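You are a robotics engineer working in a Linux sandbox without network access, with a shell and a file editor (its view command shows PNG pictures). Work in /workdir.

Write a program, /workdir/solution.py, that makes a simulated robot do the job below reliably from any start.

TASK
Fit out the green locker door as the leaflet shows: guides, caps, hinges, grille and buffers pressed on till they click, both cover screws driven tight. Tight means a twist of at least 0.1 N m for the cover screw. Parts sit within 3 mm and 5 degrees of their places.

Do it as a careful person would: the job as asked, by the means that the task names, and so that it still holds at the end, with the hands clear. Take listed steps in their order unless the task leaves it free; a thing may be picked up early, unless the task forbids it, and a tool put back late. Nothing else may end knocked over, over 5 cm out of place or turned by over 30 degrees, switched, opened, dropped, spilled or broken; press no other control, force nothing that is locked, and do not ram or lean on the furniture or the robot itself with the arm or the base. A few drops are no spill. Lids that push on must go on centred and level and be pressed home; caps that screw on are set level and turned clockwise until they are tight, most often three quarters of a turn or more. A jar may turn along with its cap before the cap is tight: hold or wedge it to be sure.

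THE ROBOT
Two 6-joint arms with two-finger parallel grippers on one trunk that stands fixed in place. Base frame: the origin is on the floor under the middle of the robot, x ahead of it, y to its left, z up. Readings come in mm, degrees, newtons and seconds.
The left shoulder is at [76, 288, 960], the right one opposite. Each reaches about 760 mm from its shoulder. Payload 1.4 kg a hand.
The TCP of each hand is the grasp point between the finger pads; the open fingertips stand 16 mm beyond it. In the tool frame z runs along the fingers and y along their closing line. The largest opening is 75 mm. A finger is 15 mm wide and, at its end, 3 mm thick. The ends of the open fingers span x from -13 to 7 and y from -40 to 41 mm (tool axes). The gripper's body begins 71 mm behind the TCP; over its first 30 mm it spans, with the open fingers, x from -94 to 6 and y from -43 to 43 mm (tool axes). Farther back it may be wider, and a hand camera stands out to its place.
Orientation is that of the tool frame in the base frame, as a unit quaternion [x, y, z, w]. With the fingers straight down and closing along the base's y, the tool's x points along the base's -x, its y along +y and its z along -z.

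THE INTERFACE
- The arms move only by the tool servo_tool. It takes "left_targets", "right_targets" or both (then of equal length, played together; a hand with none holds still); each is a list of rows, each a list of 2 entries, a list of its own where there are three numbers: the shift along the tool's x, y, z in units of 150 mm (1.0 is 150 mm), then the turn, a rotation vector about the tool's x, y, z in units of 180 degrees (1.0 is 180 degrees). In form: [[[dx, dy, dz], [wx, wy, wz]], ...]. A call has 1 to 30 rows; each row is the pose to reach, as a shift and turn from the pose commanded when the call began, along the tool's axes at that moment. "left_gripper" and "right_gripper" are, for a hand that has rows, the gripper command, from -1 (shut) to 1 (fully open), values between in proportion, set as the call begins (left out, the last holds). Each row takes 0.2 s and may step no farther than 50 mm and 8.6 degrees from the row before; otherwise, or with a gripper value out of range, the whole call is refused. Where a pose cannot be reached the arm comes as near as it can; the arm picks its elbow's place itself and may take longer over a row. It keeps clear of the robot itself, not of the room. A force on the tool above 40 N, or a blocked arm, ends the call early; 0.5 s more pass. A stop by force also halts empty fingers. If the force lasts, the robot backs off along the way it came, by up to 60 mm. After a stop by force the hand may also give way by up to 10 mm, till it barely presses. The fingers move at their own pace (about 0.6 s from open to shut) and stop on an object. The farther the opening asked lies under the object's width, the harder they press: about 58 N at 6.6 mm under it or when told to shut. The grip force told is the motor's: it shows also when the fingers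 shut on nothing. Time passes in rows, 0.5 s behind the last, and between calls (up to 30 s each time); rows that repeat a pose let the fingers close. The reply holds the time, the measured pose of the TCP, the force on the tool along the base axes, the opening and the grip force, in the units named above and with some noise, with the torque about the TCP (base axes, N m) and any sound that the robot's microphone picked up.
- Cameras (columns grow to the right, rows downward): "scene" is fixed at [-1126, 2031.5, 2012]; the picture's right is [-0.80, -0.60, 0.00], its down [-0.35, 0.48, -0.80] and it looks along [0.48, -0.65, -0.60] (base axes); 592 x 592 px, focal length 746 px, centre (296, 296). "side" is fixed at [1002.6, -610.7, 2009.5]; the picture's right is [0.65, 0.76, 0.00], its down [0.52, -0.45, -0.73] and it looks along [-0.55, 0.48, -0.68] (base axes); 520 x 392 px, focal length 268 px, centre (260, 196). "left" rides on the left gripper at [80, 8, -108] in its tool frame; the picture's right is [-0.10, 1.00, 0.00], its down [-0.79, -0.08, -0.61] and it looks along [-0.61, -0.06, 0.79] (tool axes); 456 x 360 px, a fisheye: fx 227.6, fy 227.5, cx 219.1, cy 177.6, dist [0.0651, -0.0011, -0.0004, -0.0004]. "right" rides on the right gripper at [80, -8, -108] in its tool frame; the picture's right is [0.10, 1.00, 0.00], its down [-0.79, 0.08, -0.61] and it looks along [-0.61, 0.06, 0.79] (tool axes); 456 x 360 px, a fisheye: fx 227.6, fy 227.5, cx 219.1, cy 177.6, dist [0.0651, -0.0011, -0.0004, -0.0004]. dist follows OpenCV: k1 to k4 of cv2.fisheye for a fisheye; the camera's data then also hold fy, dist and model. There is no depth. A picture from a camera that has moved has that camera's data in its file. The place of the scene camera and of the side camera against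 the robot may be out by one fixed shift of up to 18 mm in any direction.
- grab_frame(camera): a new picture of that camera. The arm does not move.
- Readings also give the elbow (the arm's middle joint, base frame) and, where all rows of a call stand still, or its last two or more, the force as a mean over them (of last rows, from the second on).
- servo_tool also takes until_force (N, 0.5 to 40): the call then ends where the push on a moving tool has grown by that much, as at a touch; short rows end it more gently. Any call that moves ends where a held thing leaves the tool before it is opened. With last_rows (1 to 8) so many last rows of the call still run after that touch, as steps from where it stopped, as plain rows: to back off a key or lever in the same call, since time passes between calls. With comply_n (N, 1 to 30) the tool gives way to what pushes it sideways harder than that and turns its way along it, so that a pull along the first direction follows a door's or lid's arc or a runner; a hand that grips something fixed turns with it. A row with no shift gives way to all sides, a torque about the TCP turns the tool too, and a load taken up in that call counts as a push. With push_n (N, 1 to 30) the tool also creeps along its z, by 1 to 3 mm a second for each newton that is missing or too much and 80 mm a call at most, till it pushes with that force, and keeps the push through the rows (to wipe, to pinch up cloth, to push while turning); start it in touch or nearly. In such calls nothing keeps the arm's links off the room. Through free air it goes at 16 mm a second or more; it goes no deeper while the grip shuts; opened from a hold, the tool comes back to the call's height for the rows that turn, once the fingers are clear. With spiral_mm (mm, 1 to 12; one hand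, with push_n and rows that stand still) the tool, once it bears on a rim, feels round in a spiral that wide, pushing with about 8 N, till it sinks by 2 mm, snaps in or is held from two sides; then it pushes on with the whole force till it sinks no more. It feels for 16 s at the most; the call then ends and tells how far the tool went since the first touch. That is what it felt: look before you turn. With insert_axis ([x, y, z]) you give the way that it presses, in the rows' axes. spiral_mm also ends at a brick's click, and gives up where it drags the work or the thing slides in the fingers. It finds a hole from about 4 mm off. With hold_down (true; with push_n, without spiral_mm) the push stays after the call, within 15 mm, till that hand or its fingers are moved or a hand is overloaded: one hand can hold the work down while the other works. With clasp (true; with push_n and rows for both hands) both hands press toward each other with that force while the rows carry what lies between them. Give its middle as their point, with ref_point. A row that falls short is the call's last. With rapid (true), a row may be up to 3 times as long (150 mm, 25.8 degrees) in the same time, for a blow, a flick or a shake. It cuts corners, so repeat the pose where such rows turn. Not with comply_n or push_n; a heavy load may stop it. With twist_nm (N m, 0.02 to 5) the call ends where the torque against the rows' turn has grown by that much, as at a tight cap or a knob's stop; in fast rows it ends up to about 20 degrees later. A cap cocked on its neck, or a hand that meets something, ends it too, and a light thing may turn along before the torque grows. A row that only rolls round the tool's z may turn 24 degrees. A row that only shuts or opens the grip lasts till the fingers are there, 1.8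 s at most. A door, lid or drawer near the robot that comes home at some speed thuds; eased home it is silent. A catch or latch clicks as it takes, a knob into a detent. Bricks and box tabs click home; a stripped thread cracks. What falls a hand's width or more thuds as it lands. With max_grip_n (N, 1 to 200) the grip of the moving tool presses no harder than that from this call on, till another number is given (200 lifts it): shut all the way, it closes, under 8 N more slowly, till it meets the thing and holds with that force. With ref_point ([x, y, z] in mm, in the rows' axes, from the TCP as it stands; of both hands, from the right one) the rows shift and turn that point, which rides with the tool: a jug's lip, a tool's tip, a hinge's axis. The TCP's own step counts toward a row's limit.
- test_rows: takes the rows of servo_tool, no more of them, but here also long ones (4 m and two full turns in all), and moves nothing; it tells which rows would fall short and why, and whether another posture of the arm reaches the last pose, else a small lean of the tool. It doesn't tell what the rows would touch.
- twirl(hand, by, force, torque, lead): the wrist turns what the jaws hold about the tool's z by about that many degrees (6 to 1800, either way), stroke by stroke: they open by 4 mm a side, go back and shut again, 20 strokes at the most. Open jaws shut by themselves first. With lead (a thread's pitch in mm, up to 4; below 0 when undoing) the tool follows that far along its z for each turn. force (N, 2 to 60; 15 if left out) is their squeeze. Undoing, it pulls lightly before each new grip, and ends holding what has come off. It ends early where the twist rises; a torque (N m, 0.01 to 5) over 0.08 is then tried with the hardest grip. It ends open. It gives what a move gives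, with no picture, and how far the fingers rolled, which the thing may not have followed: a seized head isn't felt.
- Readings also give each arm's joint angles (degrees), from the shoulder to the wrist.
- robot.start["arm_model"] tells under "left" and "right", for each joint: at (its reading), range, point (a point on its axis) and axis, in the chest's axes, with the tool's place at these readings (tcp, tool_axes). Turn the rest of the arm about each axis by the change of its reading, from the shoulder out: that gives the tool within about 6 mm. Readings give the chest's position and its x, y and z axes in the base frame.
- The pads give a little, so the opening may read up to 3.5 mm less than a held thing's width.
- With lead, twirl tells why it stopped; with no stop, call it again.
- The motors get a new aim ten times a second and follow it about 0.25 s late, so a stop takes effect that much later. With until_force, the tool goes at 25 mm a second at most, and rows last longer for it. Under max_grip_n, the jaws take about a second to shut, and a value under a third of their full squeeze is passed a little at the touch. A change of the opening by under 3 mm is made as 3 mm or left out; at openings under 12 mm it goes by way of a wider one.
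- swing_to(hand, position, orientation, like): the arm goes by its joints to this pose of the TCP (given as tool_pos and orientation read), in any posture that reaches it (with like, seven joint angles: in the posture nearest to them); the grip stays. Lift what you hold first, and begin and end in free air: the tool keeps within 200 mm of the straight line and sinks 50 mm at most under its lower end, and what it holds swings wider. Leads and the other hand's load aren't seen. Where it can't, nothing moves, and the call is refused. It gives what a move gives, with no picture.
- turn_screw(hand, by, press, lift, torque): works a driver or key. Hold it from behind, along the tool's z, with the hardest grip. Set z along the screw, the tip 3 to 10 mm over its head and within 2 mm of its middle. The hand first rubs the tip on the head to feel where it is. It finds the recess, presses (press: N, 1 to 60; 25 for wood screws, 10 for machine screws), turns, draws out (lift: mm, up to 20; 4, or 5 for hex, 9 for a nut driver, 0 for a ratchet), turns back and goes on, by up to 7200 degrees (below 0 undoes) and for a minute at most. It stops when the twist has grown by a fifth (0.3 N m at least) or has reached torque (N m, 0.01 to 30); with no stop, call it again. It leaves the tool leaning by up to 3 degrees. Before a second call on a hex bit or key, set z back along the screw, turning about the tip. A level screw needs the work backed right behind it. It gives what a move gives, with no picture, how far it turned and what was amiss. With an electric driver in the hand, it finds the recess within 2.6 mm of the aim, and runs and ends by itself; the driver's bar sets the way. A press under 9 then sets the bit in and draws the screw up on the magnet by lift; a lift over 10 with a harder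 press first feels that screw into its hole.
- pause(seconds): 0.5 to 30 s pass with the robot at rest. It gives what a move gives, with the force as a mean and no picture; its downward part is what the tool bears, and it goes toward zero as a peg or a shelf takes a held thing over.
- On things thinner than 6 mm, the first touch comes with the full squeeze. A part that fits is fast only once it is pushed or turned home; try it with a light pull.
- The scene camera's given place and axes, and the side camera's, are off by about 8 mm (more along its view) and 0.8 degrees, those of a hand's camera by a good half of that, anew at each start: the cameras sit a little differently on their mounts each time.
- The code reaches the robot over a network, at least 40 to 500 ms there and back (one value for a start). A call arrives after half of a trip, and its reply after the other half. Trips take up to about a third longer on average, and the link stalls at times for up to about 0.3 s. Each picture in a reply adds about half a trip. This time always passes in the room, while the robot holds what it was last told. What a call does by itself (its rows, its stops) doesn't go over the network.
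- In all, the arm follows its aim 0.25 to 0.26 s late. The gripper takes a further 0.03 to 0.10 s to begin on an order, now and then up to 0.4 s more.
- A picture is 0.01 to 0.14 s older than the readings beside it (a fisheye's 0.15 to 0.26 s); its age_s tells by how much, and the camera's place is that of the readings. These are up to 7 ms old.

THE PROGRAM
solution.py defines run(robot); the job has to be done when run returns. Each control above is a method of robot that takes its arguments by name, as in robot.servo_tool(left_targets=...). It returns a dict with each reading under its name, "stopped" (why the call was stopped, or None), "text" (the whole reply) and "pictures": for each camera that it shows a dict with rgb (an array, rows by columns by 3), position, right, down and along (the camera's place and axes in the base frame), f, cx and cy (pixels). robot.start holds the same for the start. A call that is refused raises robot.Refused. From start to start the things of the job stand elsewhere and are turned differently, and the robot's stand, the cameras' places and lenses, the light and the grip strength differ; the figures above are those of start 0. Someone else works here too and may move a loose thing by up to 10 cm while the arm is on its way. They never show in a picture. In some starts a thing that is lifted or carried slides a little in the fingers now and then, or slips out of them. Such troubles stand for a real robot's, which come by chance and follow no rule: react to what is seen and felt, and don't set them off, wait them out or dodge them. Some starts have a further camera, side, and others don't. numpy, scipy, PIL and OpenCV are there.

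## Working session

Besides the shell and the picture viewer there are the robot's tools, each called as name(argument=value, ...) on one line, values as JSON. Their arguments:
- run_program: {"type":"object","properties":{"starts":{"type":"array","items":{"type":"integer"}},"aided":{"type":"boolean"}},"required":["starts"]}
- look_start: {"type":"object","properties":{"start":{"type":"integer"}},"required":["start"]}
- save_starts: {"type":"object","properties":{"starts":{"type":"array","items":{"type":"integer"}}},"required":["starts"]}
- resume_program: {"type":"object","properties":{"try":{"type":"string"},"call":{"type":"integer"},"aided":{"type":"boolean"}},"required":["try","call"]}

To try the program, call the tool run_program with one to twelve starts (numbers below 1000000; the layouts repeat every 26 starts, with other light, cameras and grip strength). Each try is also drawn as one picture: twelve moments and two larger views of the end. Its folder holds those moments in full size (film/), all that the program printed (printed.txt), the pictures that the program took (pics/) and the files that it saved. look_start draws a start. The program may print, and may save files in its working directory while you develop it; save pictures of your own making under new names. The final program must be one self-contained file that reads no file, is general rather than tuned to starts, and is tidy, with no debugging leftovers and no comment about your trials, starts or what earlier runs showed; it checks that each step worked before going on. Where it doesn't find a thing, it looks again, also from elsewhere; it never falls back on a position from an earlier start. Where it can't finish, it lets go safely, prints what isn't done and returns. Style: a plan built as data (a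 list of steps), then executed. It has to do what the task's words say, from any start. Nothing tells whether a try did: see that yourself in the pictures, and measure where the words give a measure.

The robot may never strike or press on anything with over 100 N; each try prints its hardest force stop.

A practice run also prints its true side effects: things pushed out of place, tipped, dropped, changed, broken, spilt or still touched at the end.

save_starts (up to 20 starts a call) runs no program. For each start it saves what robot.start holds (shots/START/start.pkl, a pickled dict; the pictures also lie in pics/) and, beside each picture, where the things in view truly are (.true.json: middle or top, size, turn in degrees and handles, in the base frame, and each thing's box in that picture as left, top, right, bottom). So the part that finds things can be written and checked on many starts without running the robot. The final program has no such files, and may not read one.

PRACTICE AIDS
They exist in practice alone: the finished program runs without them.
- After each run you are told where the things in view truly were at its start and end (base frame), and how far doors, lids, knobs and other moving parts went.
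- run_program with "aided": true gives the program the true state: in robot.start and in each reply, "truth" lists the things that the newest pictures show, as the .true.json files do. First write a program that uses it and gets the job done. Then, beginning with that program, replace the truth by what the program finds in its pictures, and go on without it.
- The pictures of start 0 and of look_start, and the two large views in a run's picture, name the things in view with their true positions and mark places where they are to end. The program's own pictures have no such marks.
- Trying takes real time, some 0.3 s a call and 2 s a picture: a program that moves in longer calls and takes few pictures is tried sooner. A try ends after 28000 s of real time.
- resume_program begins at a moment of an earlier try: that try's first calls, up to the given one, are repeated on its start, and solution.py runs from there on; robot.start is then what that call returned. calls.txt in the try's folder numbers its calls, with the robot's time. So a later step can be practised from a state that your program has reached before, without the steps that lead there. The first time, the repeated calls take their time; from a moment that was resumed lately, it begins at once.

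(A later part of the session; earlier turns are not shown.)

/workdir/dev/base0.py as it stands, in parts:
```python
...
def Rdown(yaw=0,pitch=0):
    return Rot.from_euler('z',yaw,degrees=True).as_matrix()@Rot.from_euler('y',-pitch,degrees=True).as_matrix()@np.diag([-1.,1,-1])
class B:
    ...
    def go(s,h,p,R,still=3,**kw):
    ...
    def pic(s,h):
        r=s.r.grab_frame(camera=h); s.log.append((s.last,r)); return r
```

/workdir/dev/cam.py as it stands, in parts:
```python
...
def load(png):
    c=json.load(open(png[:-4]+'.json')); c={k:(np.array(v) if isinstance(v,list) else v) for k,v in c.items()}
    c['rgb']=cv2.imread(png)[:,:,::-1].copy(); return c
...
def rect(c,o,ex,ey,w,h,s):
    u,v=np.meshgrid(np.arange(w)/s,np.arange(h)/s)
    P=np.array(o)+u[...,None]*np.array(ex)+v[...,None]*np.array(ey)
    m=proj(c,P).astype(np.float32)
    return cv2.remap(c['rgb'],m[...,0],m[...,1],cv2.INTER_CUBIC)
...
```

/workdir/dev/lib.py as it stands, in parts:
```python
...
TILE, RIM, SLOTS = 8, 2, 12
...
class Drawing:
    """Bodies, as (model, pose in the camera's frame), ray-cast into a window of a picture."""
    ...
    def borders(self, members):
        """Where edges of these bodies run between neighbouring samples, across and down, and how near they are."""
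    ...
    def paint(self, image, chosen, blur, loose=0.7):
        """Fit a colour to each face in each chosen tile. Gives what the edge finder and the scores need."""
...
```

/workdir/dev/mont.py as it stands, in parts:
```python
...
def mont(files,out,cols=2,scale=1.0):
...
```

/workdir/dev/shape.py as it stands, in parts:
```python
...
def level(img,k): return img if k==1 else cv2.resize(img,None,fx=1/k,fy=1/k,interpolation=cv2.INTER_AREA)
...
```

```bash
cd /workdir && cat dev/kin.py dev/base0.py dev/fit_hand.py dev/build.py dev/cam.py dev/mont.py
```

```text
import numpy as np
from scipy.spatial.transform import Rotation as Rot
SIDE={'left':1,'right':-1}
JP=np.array([[60,0,0],[80,0,0],[80,0,264],[325,0,324],[325,0,250],[325,0,250.]])
JA=np.array([[0,0,1],[0,1,0],[0,1,0],[0,1,0],[1,0,0],[0,0,1.]])
LO=np.array([-148,-88,-88,-178,-88,-118.]);HI=np.array([148,118,85,-2,88,118.])
def rot(v):
    return Rot.from_rotvec(v,degrees=True).as_matrix()
def angles(h,q):
    s=SIDE[h]; return np.array([-s*q[0],q[1],q[3]-90,q[4]-90,s*(q[5]-90),s*q[6]])
def fk(h,a,full=False):
    R=np.eye(3);t=np.array([0,300.*SIDE[h],960]);P=[];A=[]
    for i in range(6):
        P.append(R@JP[i]+t);A.append(R@JA[i])
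        r=rot(JA[i]*a[i]);t=t+R@(JP[i]-r@JP[i]);R=R@r
    T=np.eye(4);T[:3,:3]=R@np.diag([-1.,1,-1]);T[:3,3]=R@[281,0,83.7]+t
    return (T,np.array(P),np.array(A)) if full else T
def ik(h,T):
    R=T[:3,:3];W=T[:3,3]+R@[-44,0,-166.3]-[60,300*SIDE[h],960]
    a1=np.arctan2(W[1],W[0]);M=rot([0,0,-np.degrees(a1)])@R@np.diag([-1.,1,-1])
    a5=np.arcsin(-M[1,2]);b=np.arctan2(M[0,2],M[2,2]);a6=np.arctan2(M[1,0],M[1,1])
    r=np.hypot(W[0],W[1])-20+74*np.sin(b);z=W[2]+74*np.cos(b)
    L1,L2=264,np.hypot(245,60);D=np.hypot(r,z)
    if D>L1+L2: return None
    e=np.arccos((D*D-L1*L1-L2*L2)/(2*L1*L2))
    a2=np.arctan2(r,z)-np.arctan2(L2*np.sin(e),L1+L2*np.cos(e));a3=e-np.arctan2(245,60)
    return np.degrees([a1,a2,a3,b-a2-a3,a5,a6])
def T_(p,R):
    T=np.eye(4);T[:3,:3]=R;T[:3,3]=p;return T
def Rd(yaw=0,pitch=0): return rot([0,0,yaw])@rot([0,-pitch,0])@np.diag([-1.,1,-1])
import numpy as np, os, pickle, sys, time
from scipy.spatial.transform import Rotation as Rot
def Rdown(yaw=0,pitch=0):
    return Rot.from_euler('z',yaw,degrees=True).as_matrix()@Rot.from_euler('y',-pitch,degrees=True).as_matrix()@np.diag([-1.,1,-1])
class B:
    def __init__(s,robot):
        s.r=robot; s.last=robot.start; s.log=[]
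        s.cmd={h:s.pose(h) for h in('left','right')}
    def pose(s,h): return np.array(s.last[h+'_tool_pos']),Rot.from_quat(s.last[h+'_orientation']).as_matrix()
    def go(s,h,p,R,still=3,**kw):
        p0,R0=s.cmd[h]
        d=R0.T@(np.array(p)-p0); w=Rot.from_matrix(R0.T@R).as_rotvec(degrees=True)
        n=int(max(1,np.ceil(np.linalg.norm(d)/35),np.ceil(np.linalg.norm(w)/8)))
        rows=[[list(d*(i+1)/n/150),list(w*(i+1)/n/180)] for i in range(n)]
        rows+=[rows[-1]]*still
        s.last=s.r.servo_tool(**{h+'_targets':rows},**kw)
        s.cmd[h]=(np.array(p,float),R)
        pm,Rm=s.pose(h)
        if 0: print(h,p,'->',np.round(pm-p,1),np.round(Rot.from_matrix(Rm@R.T).as_rotvec(degrees=True),1),s.last['stopped'],s.last[h+'_contact_force'],s.last[h+'_joint angles'])
        extra=[l for l in s.last['text'].split('\n') if not l.startswith(('left_','right_','chest','head','time_s','left joints','right joints'))]
        if extra: print('   ',extra)
        if np.linalg.norm(pm-p)>20: s.cmd[h]=(pm,Rm)
        return s.last
    def pic(s,h):
        r=s.r.grab_frame(camera=h); s.log.append((s.last,r)); return r
import sys,pickle,time; sys.path.insert(0,'dev')
from shape import *
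from mont import mont
np.set_printoptions(precision=2,suppress=True,linewidth=170)
V={}
for s in range(6):
    for r,p in pickle.load(open(f'runs/007_start{s}/log.pkl','rb')):
        h=list(p['pictures'])[0]; V.setdefault((s,h),[]).append((r[h+'_finger_gap'],p['pictures'][h]['rgb'].astype(np.float32)))
lens=Lens(p['pictures'][h])
X0={k:np.zeros(6) for k in V}
WIN=((50,120),(410,280))
def fitcam(k,levels):
    h=k[1]
    for sc in levels:
        ms=[]
        for gap,img in V[k][:3]:
            C=inverse(nudged(mount(h),X0[k]))
            B=[(m,C@T) for m,T in handbodies(h,gap)]
            ms.append(Drawing(lens,B,WIN,sc,2 if sc>1 else 1).marks(level(img,sc),[0,1,2]) if 0 else None)
            d=Drawing(lens,B,WIN,sc,2 if sc>1 else 1)
            m=d.marks(level(img,sc),[1,2]); m.points=m.points+[0,gap/2,0]; ms[-1]=m
        f=lambda x:np.concatenate([m.errors(lens,inverse(nudged(mount(h),x))) for m in ms])/2
        X0[k],_=least_squares(f,[3,3,3,.3,.3,.3],X0[k])
    return np.median(np.abs(f(X0[k])))*2
t=time.time()
for k in V: print(k,fitcam(k,(4,4,2,2,1,1,1)),X0[k])
print(time.time()-t)
pickle.dump(X0,open('dev/hand0.pkl','wb'))
ims=[]
for k in ((3,'left'),(3,'right')):
    for gap,img in V[k][:2]:
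        C=inverse(nudged(mount(k[1]),X0[k]));ims.append(overlay(lens,img,[(m,C@T) for m,T in handbodies(k[1],gap)],((50,130),(410,360)),2,flip=False,gamma=.5))
mont(ims,'v/a.png',2,1)
import glob,sys,re
def build(final=False):
    text=''.join(open(f).read() for f in sorted(glob.glob('/workdir/src/[0-9]*.py')))
    if final: text=''.join(l for l in text.splitlines(True) if '#DBG' not in l)
    return text
if __name__=='__main__':
    open('/workdir/dev/lib.py','w').write(build())
    if 'dbg' in sys.argv: open('/workdir/solution.py','w').write(build())
    if 'final' in sys.argv: open('/workdir/solution.py','w').write(build(True))
import numpy as np, cv2, json, pickle
def load(png):
    c=json.load(open(png[:-4]+'.json')); c={k:(np.array(v) if isinstance(v,list) else v) for k,v in c.items()}
    c['rgb']=cv2.imread(png)[:,:,::-1].copy(); return c
def axes(c): return np.array([c['right'],c['down'],c['along']])
def proj(c,P):
    q=(np.asarray(P,float)-c['position'])@axes(c).T
    if 'dist' in c:
        r=np.hypot(q[...,0],q[...,1])+1e-9; t=np.arctan2(r,q[...,2]); k=c['dist']; t2=t*t
        d=t*(1+t2*(k[0]+t2*(k[1]+t2*(k[2]+t2*k[3]))))
        return np.stack([c['cx']+c['f']*d*q[...,0]/r,c['cy']+c['fy']*d*q[...,1]/r],-1)
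    return np.stack([c['cx']+c['f']*q[...,0]/q[...,2],c['cy']+c['f']*q[...,1]/q[...,2]],-1)
def ray(c,uv):
    uv=np.asarray(uv,float); x=(uv[...,0]-c['cx'])/c['f']; y=(uv[...,1]-c['cy'])/c.get('fy',c['f'])
    if 'dist' in c:
        d=np.hypot(x,y)+1e-9; t=d.copy(); k=c['dist']
        for _ in range(10):
            t2=t*t; t=d/(1+t2*(k[0]+t2*(k[1]+t2*(k[2]+t2*k[3]))))
        q=np.stack([np.sin(t)*x/d,np.sin(t)*y/d,np.cos(t)],-1)
    else:
        q=np.stack([x,y,np.ones_like(x)],-1); q/=np.linalg.norm(q,axis=-1,keepdims=True)
    return q@axes(c)
def onz(c,uv,z):
    r=ray(c,uv); return c['position']+r*((z-c['position'][2])/r[...,2])[...,None]
def tri(cs,uvs):
    A=np.zeros((3,3));b=np.zeros(3)
    for c,uv in zip(cs,uvs):
        r=ray(c,uv);M=np.eye(3)-np.outer(r,r);A+=M;b+=M@c['position']
    return np.linalg.solve(A,b)
def rect(c,o,ex,ey,w,h,s):
    u,v=np.meshgrid(np.arange(w)/s,np.arange(h)/s)
    P=np.array(o)+u[...,None]*np.array(ex)+v[...,None]*np.array(ey)
    m=proj(c,P).astype(np.float32)
    return cv2.remap(c['rgb'],m[...,0],m[...,1],cv2.INTER_CUBIC)
def save(f,im): cv2.imwrite(f,im[:,:,::-1] if im.ndim==3 else im)
import sys,cv2,numpy as np
def mont(files,out,cols=2,scale=1.0):
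    ims=[cv2.imread(f) if isinstance(f,str) else f for f in files]
    ims=[cv2.resize(i,None,fx=scale,fy=scale,interpolation=cv2.INTER_CUBIC) for i in ims]
    h=max(i.shape[0] for i in ims);w=max(i.shape[1] for i in ims)
    rows=(len(ims)+cols-1)//cols
    M=np.zeros((rows*h,cols*w,3),np.uint8)
    for k,i in enumerate(ims):
        M[(k//cols)*h:(k//cols)*h+i.shape[0],(k%cols)*w:(k%cols)*w+i.shape[1]]=i
    cv2.imwrite(out,M)
if __name__=='__main__':
    mont(sys.argv[4:],sys.argv[1],int(sys.argv[2]),float(sys.argv[3]))
```

```bash
cd /workdir && ls runs/006_start9/pics | head -20; python dev/mont.py v/a.png 2 1.3 start0/pics/000_scene.png start0/pics/000_side.png start0/pics/000_left.png start0/pics/000_right.png; python -c "
import json;d=json.load(open('shots/9/pics/'+[f for f in __import__('os').listdir('shots/9/pics') if 'scene.true' in f][0]));print(str(d)[:3000])"
```

```text
000_left.json
000_left.png
000_right.json
000_right.png
000_scene.json
000_scene.png
000_side.json
000_side.png
002_left.json
002_left.png
004_left.json
004_left.png
007_left.json
007_left.png
009_left.json
009_left.png
011_left.json
011_left.png
014_left.json
014_left.png
{'time_s': 0.0, 'things': [{'name': 'lock case', 'centre': [345.0, 225.0, 757.0], 'size': [100.0, 50.0, 10.0], 'yaw': -90.0, 'tilt': 0, 'foot_top_z': [752.0, 762.0], 'box': [179, 376, 221, 399]}, {'name': 'latch follower', 'centre': [420.0, 205.0, 766.0], 'size': [15.0, 42.0, 28.0], 'yaw': -90.0, 'tilt': 0, 'foot_top_z': [752.0, 780.0], 'box': [208, 352, 215, 367]}, {'name': 'profile barrel', 'centre': [490.0, 205.0, 765.0], 'size': [26.0, 15.0, 26.0], 'yaw': -90.0, 'tilt': 0, 'foot_top_z': [752.0, 778.0]}, {'name': 'dead bolt', 'centre': [652.0, 257.0, 747.0], 'size': [14.0, 38.0, 24.0], 'yaw': -4.0, 'tilt': 94, 'foot_top_z':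 [739.0, 755.0]}, {'name': 'flat latch rod', 'centre': [490.0, 325.0, 766.0], 'size': [185.0, 14.0, 4.0], 'yaw': 0.0, 'tilt': 0, 'foot_top_z': [764.0, 768.0], 'box': [163, 344, 173, 370]}, {'name': 'flat latch rod', 'centre': [490.0, 375.0, 766.0], 'size': [185.0, 14.0, 4.0], 'yaw': 0.0, 'tilt': 0, 'foot_top_z': [764.0, 768.0], 'box': [144, 334, 158, 371]}, {'name': 'green lock cover', 'centre': [390.0, -355.0, 768.0], 'size': [153.0, 56.0, 33.0], 'yaw': 0.0, 'tilt': 0, 'foot_top_z': [752.0, 785.0], 'box': [394, 329, 436, 386]}, {'name': 'door stiffener', 'centre': [323.0, -20.0, 760.0], 'size': [308.0, 40.0, 16.0], 'yaw': -90.0, 'tilt': 0, 'foot_top_z': [752.0, 768.0], 'box': [235, 379, 354, 402]}, {'name': 'rod guide', 'centre': [578.0, 420.0, 754.0], 'size': [16.0, 26.0, 26.0], 'yaw': 113.0, 'tilt': 90, 'foot_top_z': [740.0, 769.0], 'box': [143, 313, 154, 324]}, {'name': 'door buffer', 'centre': [600.0, -245.0, 759.0], 'size': [14.0, 14.0, 22.0], 'yaw': 110.0, 'tilt': 90, 'foot_top_z': [752.0, 766.0]}, {'name': 'clip-on hinge', 'centre': [443.0, -230.0, 765.0], 'size': [58.0, 31.0, 26.0], 'yaw': -15.0, 'tilt': 0, 'foot_top_z': [752.0, 778.0], 'box': [359, 332, 369, 353]}, {'name': 'cover screw', 'centre': [315.0, -285.0, 756.0], 'size': [11.0, 11.0, 18.0], 'yaw': 149.0, 'tilt': 77, 'foot_top_z': [749.0, 764.0]}, {'name': 'rod guide', 'centre': [469.0, 287.0, 760.0], 'size': [16.0, 26.0, 26.0], 'yaw': -122.0, 'tilt': 90, 'foot_top_z': [752.0, 768.0], 'box': [181, 340, 192, 353]}, {'name': 'push cap', 'centre': [547.0, -301.0, 761.0], 'size': [16.0, 16.0, 19.0], 'yaw': -173.0, 'tilt': 0, 'foot_top_z': [752.0, 771.0], 'box': [376, 309, 382, 316]}, {'name': 'door buffer', 'centre': [621.0, -177.0, 759.0], 'size': [14.0, 14.0, 22.0], 'yaw': 29.0, 'tilt': 90, 'foot_top_z':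 [752.0, 766.0]}, {'name': 'clip-on hinge', 'centre': [529.0, -358.0, 765.0], 'size': [58.0, 31.0, 26.0], 'yaw': 62.0, 'tilt': 0, 'foot_top_z': [752.0, 778.0], 'box': [389, 311, 409, 323]}]}
```

View /workdir/v/a.png

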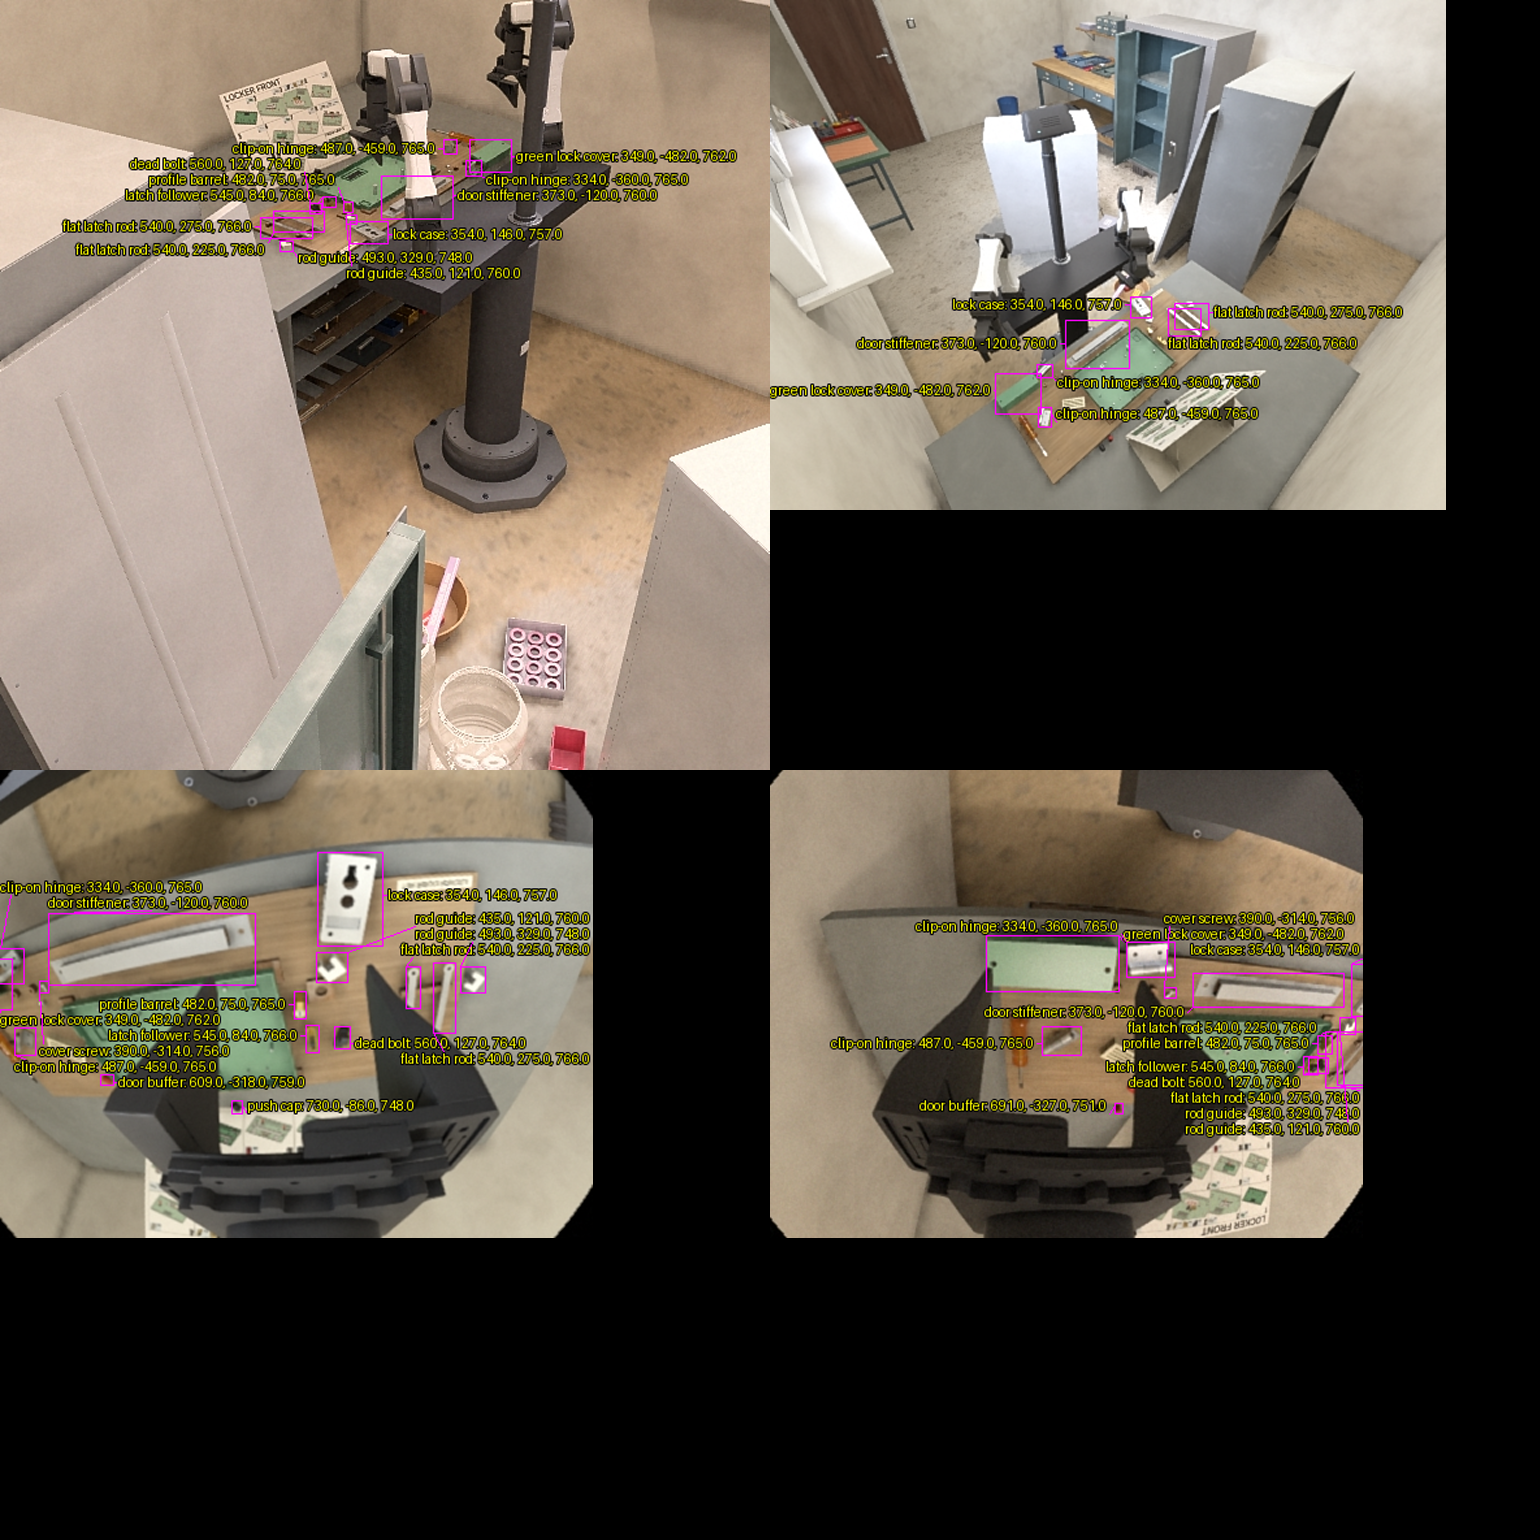

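```bash
cd /workdir && cat > dev/refine.py <<'EOF'
from shape import *
np.set_printoptions(precision=2,suppress=True,linewidth=170)
def tiles_of(d,members):
    a,b=d.borders(members); rim,step=RIM*d.fine,TILE*d.fine
    inner=np.s_[rim:rim+d.tiles[1]*step,rim:rim+d.tiles[0]*step]
    e=(np.maximum(a[inner],b[inner])>0).reshape(d.tiles[1],step,d.tiles[0],step).sum((1,3))
    return np.nonzero(e>=2*d.fine)
def refine(lens,views,x,prior,step,local,rounds=3,fine=2,scale=1,blur=.8,centre=None,gain=1.2):
    """views: list of (img, fn(x)->bodies, members, window, names of params that matter)"""
    names=list(x); centre=centre or dict(x)
    for it in range(rounds):
        H=np.diag([prior[n]**-2. for n in names]); g=np.array([(x[n]-centre[n])/prior[n]**2 for n in names]); tot=0;cnt=0
        for img,fn,members,win,own in views:
            img=level(img,scale)
            d=Drawing(lens,fn(x),win,scale,fine); ch=tiles_of(d,members)
            if not len(ch[0]): continue
            r=d.paint(img,ch,blur)[-1].reshape(len(ch[0]),-1)
            var=(r**2).mean(1)+6; w=1/np.sqrt(8*var)[:,None]
            tot+=np.log(var).sum();cnt+=len(var)
            J=[]
            for n in own:
                rr=[]
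                for s in(1,-1):
                    y=dict(x);y[n]+=s*step[n]*scale
                    rr.append(Drawing(lens,fn(y),win,scale,fine).paint(img,ch,blur)[-1].reshape(len(ch[0]),-1))
                J.append(((rr[0]-rr[1])*w).ravel()/(2*step[n]*scale))
            J=np.array(J);idx=[names.index(n) for n in own]
            H[np.ix_(idx,idx)]+=J@J.T; g[idx]+=J@(r*w).ravel()
        dx=-np.linalg.solve(H,g)*gain
        for n,v in zip(names,dx): x[n]+=float(np.clip(v,-6*step[n]*scale,6*step[n]*scale))
        print('round',it,'logvar %.3f'%(tot/cnt),'step %.2f'%np.abs(dx).max(),flush=True)
    return dict(zip(names,np.sqrt(np.diag(np.linalg.inv(H)))))
EOF
python - <<'EOF'
import sys,pickle; sys.path.insert(0,'/workdir/dev')
from shape import *
from mont import mont
V=[]
for s in (0,3):
  for r,p in pickle.load(open(f'/workdir/runs/007_start{s}/log.pkl','rb')):
    h=list(p['pictures'])[0]; V.append((s,h,r[h+'_finger_gap'],p['pictures'][h]['rgb']))
print([(v[0],v[1],v[2]) for v in V])
ims=[cv2.resize((255*(V[i][3][110:330,40:420]/255.)**.45).astype(np.uint8)[:,:,::-1],None,fx=2.2,fy=2.2,interpolation=cv2.INTER_CUBIC) for i in (8,9,10,11)]
mont(ims,'/workdir/v/a.png',2,1)
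EOF
```

```text
[(0, 'left', 74.9), (0, 'left', 49.0), (0, 'left', 23.0), (0, 'left', 0.0), (0, 'right', 74.9), (0, 'right', 49.0), (0, 'right', 23.0), (0, 'right', 0.0), (3, 'left', 75.0), (3, 'left', 49.0), (3, 'left', 23.0), (3, 'left', 0.0), (3, 'right', 75.0), (3, 'right', 49.0), (3, 'right', 23.0), (3, 'right', 0.0)]
```

View /workdir/v/a.png

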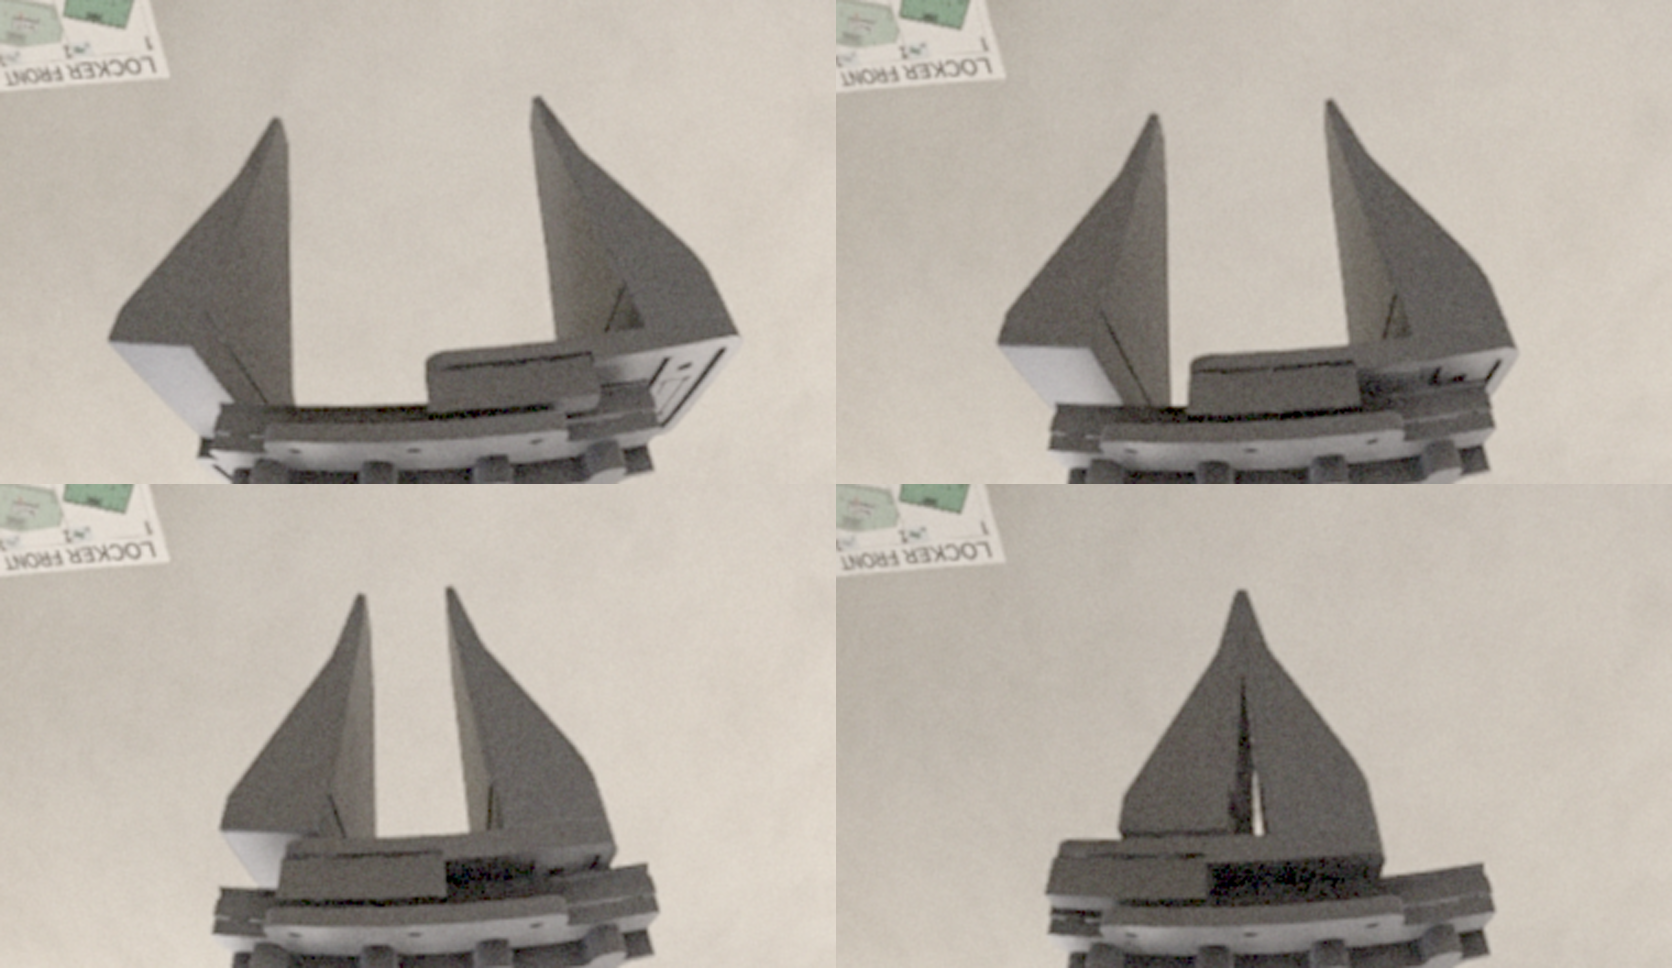

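```bash
cd /workdir && cat > solution.py <<'EOF'
import sys; sys.path.insert(0,'/workdir/dev')
from base0 import *
def run(robot):
    b=B(robot)
    b.go('left',[330,260,1000],Rdown(-30))
    b.go('right',[200,-60,1040],Rdown(60,40))
    for yaw,g in((-30,-1),(-30,1),(-75,1),(-115,1),(15,1),(60,1)):
        b.go('left',[310,130,900],Rdown(yaw),still=6,left_gripper=g); b.pic('right')
    b.go('left',[310,130,900],Rdown(-30),still=6,left_gripper=-1)
    b.go('right',[230,-10,950],Rdown(60,45)); b.pic('right')
    b.go('left',[285,85,885],Rdown(-30),still=6,left_gripper=-1); b.pic('right')
    b.go('left',[285,85,885],Rdown(-70),still=6,left_gripper=0); b.pic('right')
    pickle.dump(b.log,open('log.pkl','wb'))
EOF
```

```text
(no output)
```

run_program(starts=[3])

```text
start 3: the program ran to its end; ended at 37 s after 21 calls; force stops 0; side effects: none; picture: runs/008_start3/film.png
truly, at the start (base frame, mm): lock case middle [353.0, 212.0, 757.0], turned -96.0 degrees; latch follower middle [444.0, 250.0, 766.0], turned -145.0 degrees; profile barrel middle [387.0, 304.0, 765.0], turned -77.0 degrees; dead bolt middle [575.0, 212.0, 764.0], turned 146.0 degrees; flat latch rod middle [540.0, 325.0, 766.0], turned 0.0 degrees; flat latch rod middle [540.0, 375.0, 766.0], turned 0.0 degrees; green lock cover middle [351.0, -385.0, 762.0], turned 89.0 degrees; door stiffener middle [373.0, -20.0, 760.0], turned -90.0 degrees; rod guide middle [522.0, 419.0, 754.0], turned 121.0 degrees; push cap middle [673.0, -122.0, 761.0], turned 91.0 degrees; door buffer middle [656.0, -243.0, 759.0], turned 110.0 degrees; clip-on hinge middle [628.0, -350.0, 765.0], turned 108.0 degrees; cover screw middle [433.0, -214.0, 756.0], turned -90.0 degrees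; rod guide middle [394.0, 364.0, 760.0], turned -147.0 degrees; push cap middle [730.0, -307.0, 748.0], turned -91.0 degrees; door buffer middle [587.0, -212.0, 759.0], turned 96.0 degrees
truly, at the end (base frame, mm): lock case middle [353.0, 212.0, 757.0], turned -96.0 degrees; latch follower middle [444.0, 250.0, 766.0], turned -145.0 degrees; profile barrel middle [387.0, 304.0, 765.0], turned -77.0 degrees; dead bolt middle [575.0, 212.0, 764.0], turned 146.0 degrees; flat latch rod middle [540.0, 325.0, 766.0], turned 0.0 degrees; flat latch rod middle [540.0, 375.0, 766.0], turned 0.0 degrees; green lock cover middle [351.0, -385.0, 762.0], turned 89.0 degrees; door stiffener middle [373.0, -20.0, 760.0], turned -90.0 degrees; rod guide middle [522.0, 419.0, 754.0], turned 121.0 degrees; push cap middle [673.0, -122.0, 761.0], turned 91.0 degrees; door buffer middle [656.0, -243.0, 759.0], turned 110.0 degrees; clip-on hinge middle [628.0, -350.0, 765.0], turned 108.0 degrees; cover screw middle [433.0, -214.0, 756.0], turned -90.0 degrees; rod guide middle [394.0, 364.0, 760.0], turned -147.0 degrees; push cap middle [730.0, -307.0, 748.0], turned -91.0 degrees; door buffer middle [587.0, -212.0, 759.0], turned 96.0 degrees
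```

```bash
cd /workdir && cat runs/008_start3/printed.txt | head; python - <<'EOF'
import sys,pickle; sys.path.insert(0,'/workdir/dev')
from shape import *
from mont import mont
L=pickle.load(open('/workdir/runs/008_start3/log.pkl','rb'))
ims=[(255*(p['pictures']['right']['rgb'][:290,30:420]/255.)**.55).astype(np.uint8)[::-1,::-1,::-1].copy() for r,p in L]
mont(ims,'/workdir/v/a.png',3,1.3)
EOF
```

```text
(no output)
```

View /workdir/v/a.png

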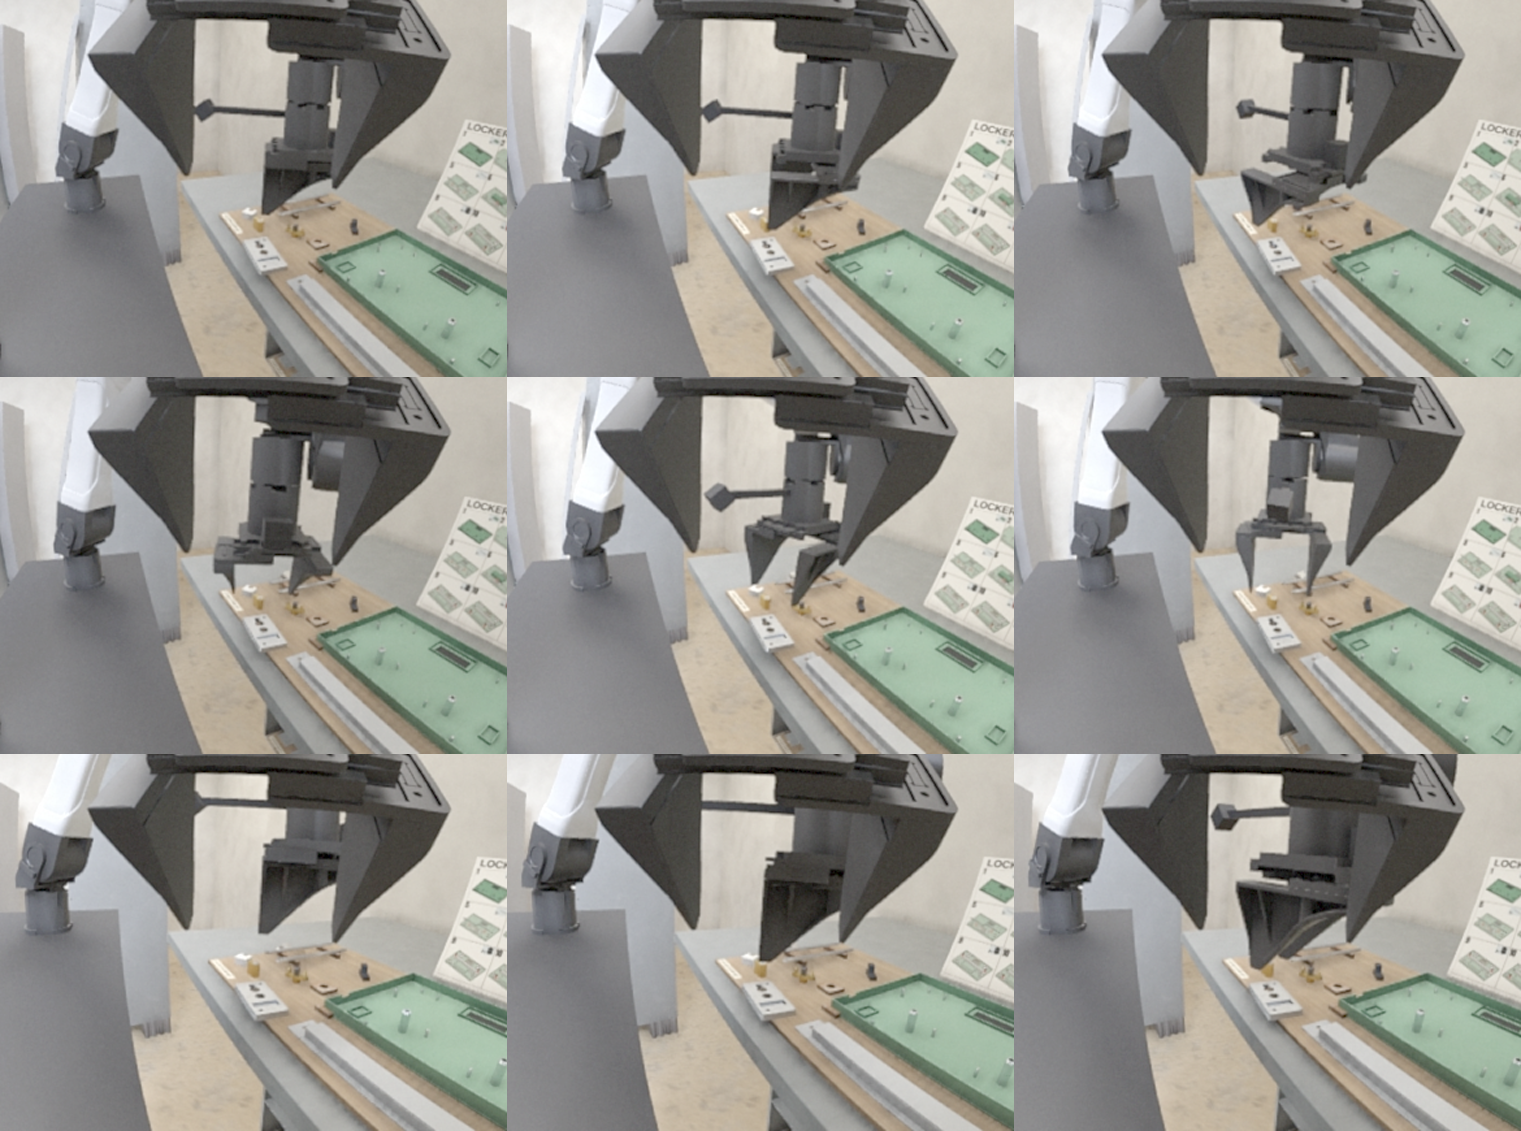

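```bash
cd /workdir && python - <<'EOF'
import sys,pickle; sys.path.insert(0,'/workdir/dev')
from shape import *
from mont import mont
import cam
from scipy.spatial.transform import Rotation as Rot
L=pickle.load(open('/workdir/runs/008_start3/log.pkl','rb'))
ims=[]
for i in (0,7):
    r,p=L[i];c=p['pictures']['right'];c={k:np.array(v) for k,v in c.items()}
    R=Rot.from_quat(r['left_orientation']).as_matrix();t=np.array(r['left_tool_pos'])
    s=4
    im=cam.rect(c,t+R@[110,0,-150],-R[:,0],R[:,2],200*s,190*s,s)
    im=(255*(im/255.)**.5).astype(np.uint8)[:,:,::-1].copy()
    for x in range(-80,111,20):
        for z in range(-140,41,20):
            cv2.circle(im,((110-x)*s,(z+150)*s),2 if x or z else 5,(0,0,255),-1)
    ims.append(im)
mont(ims,'/workdir/v/a.png',2,1)
EOF
```

```text
(no output)
```

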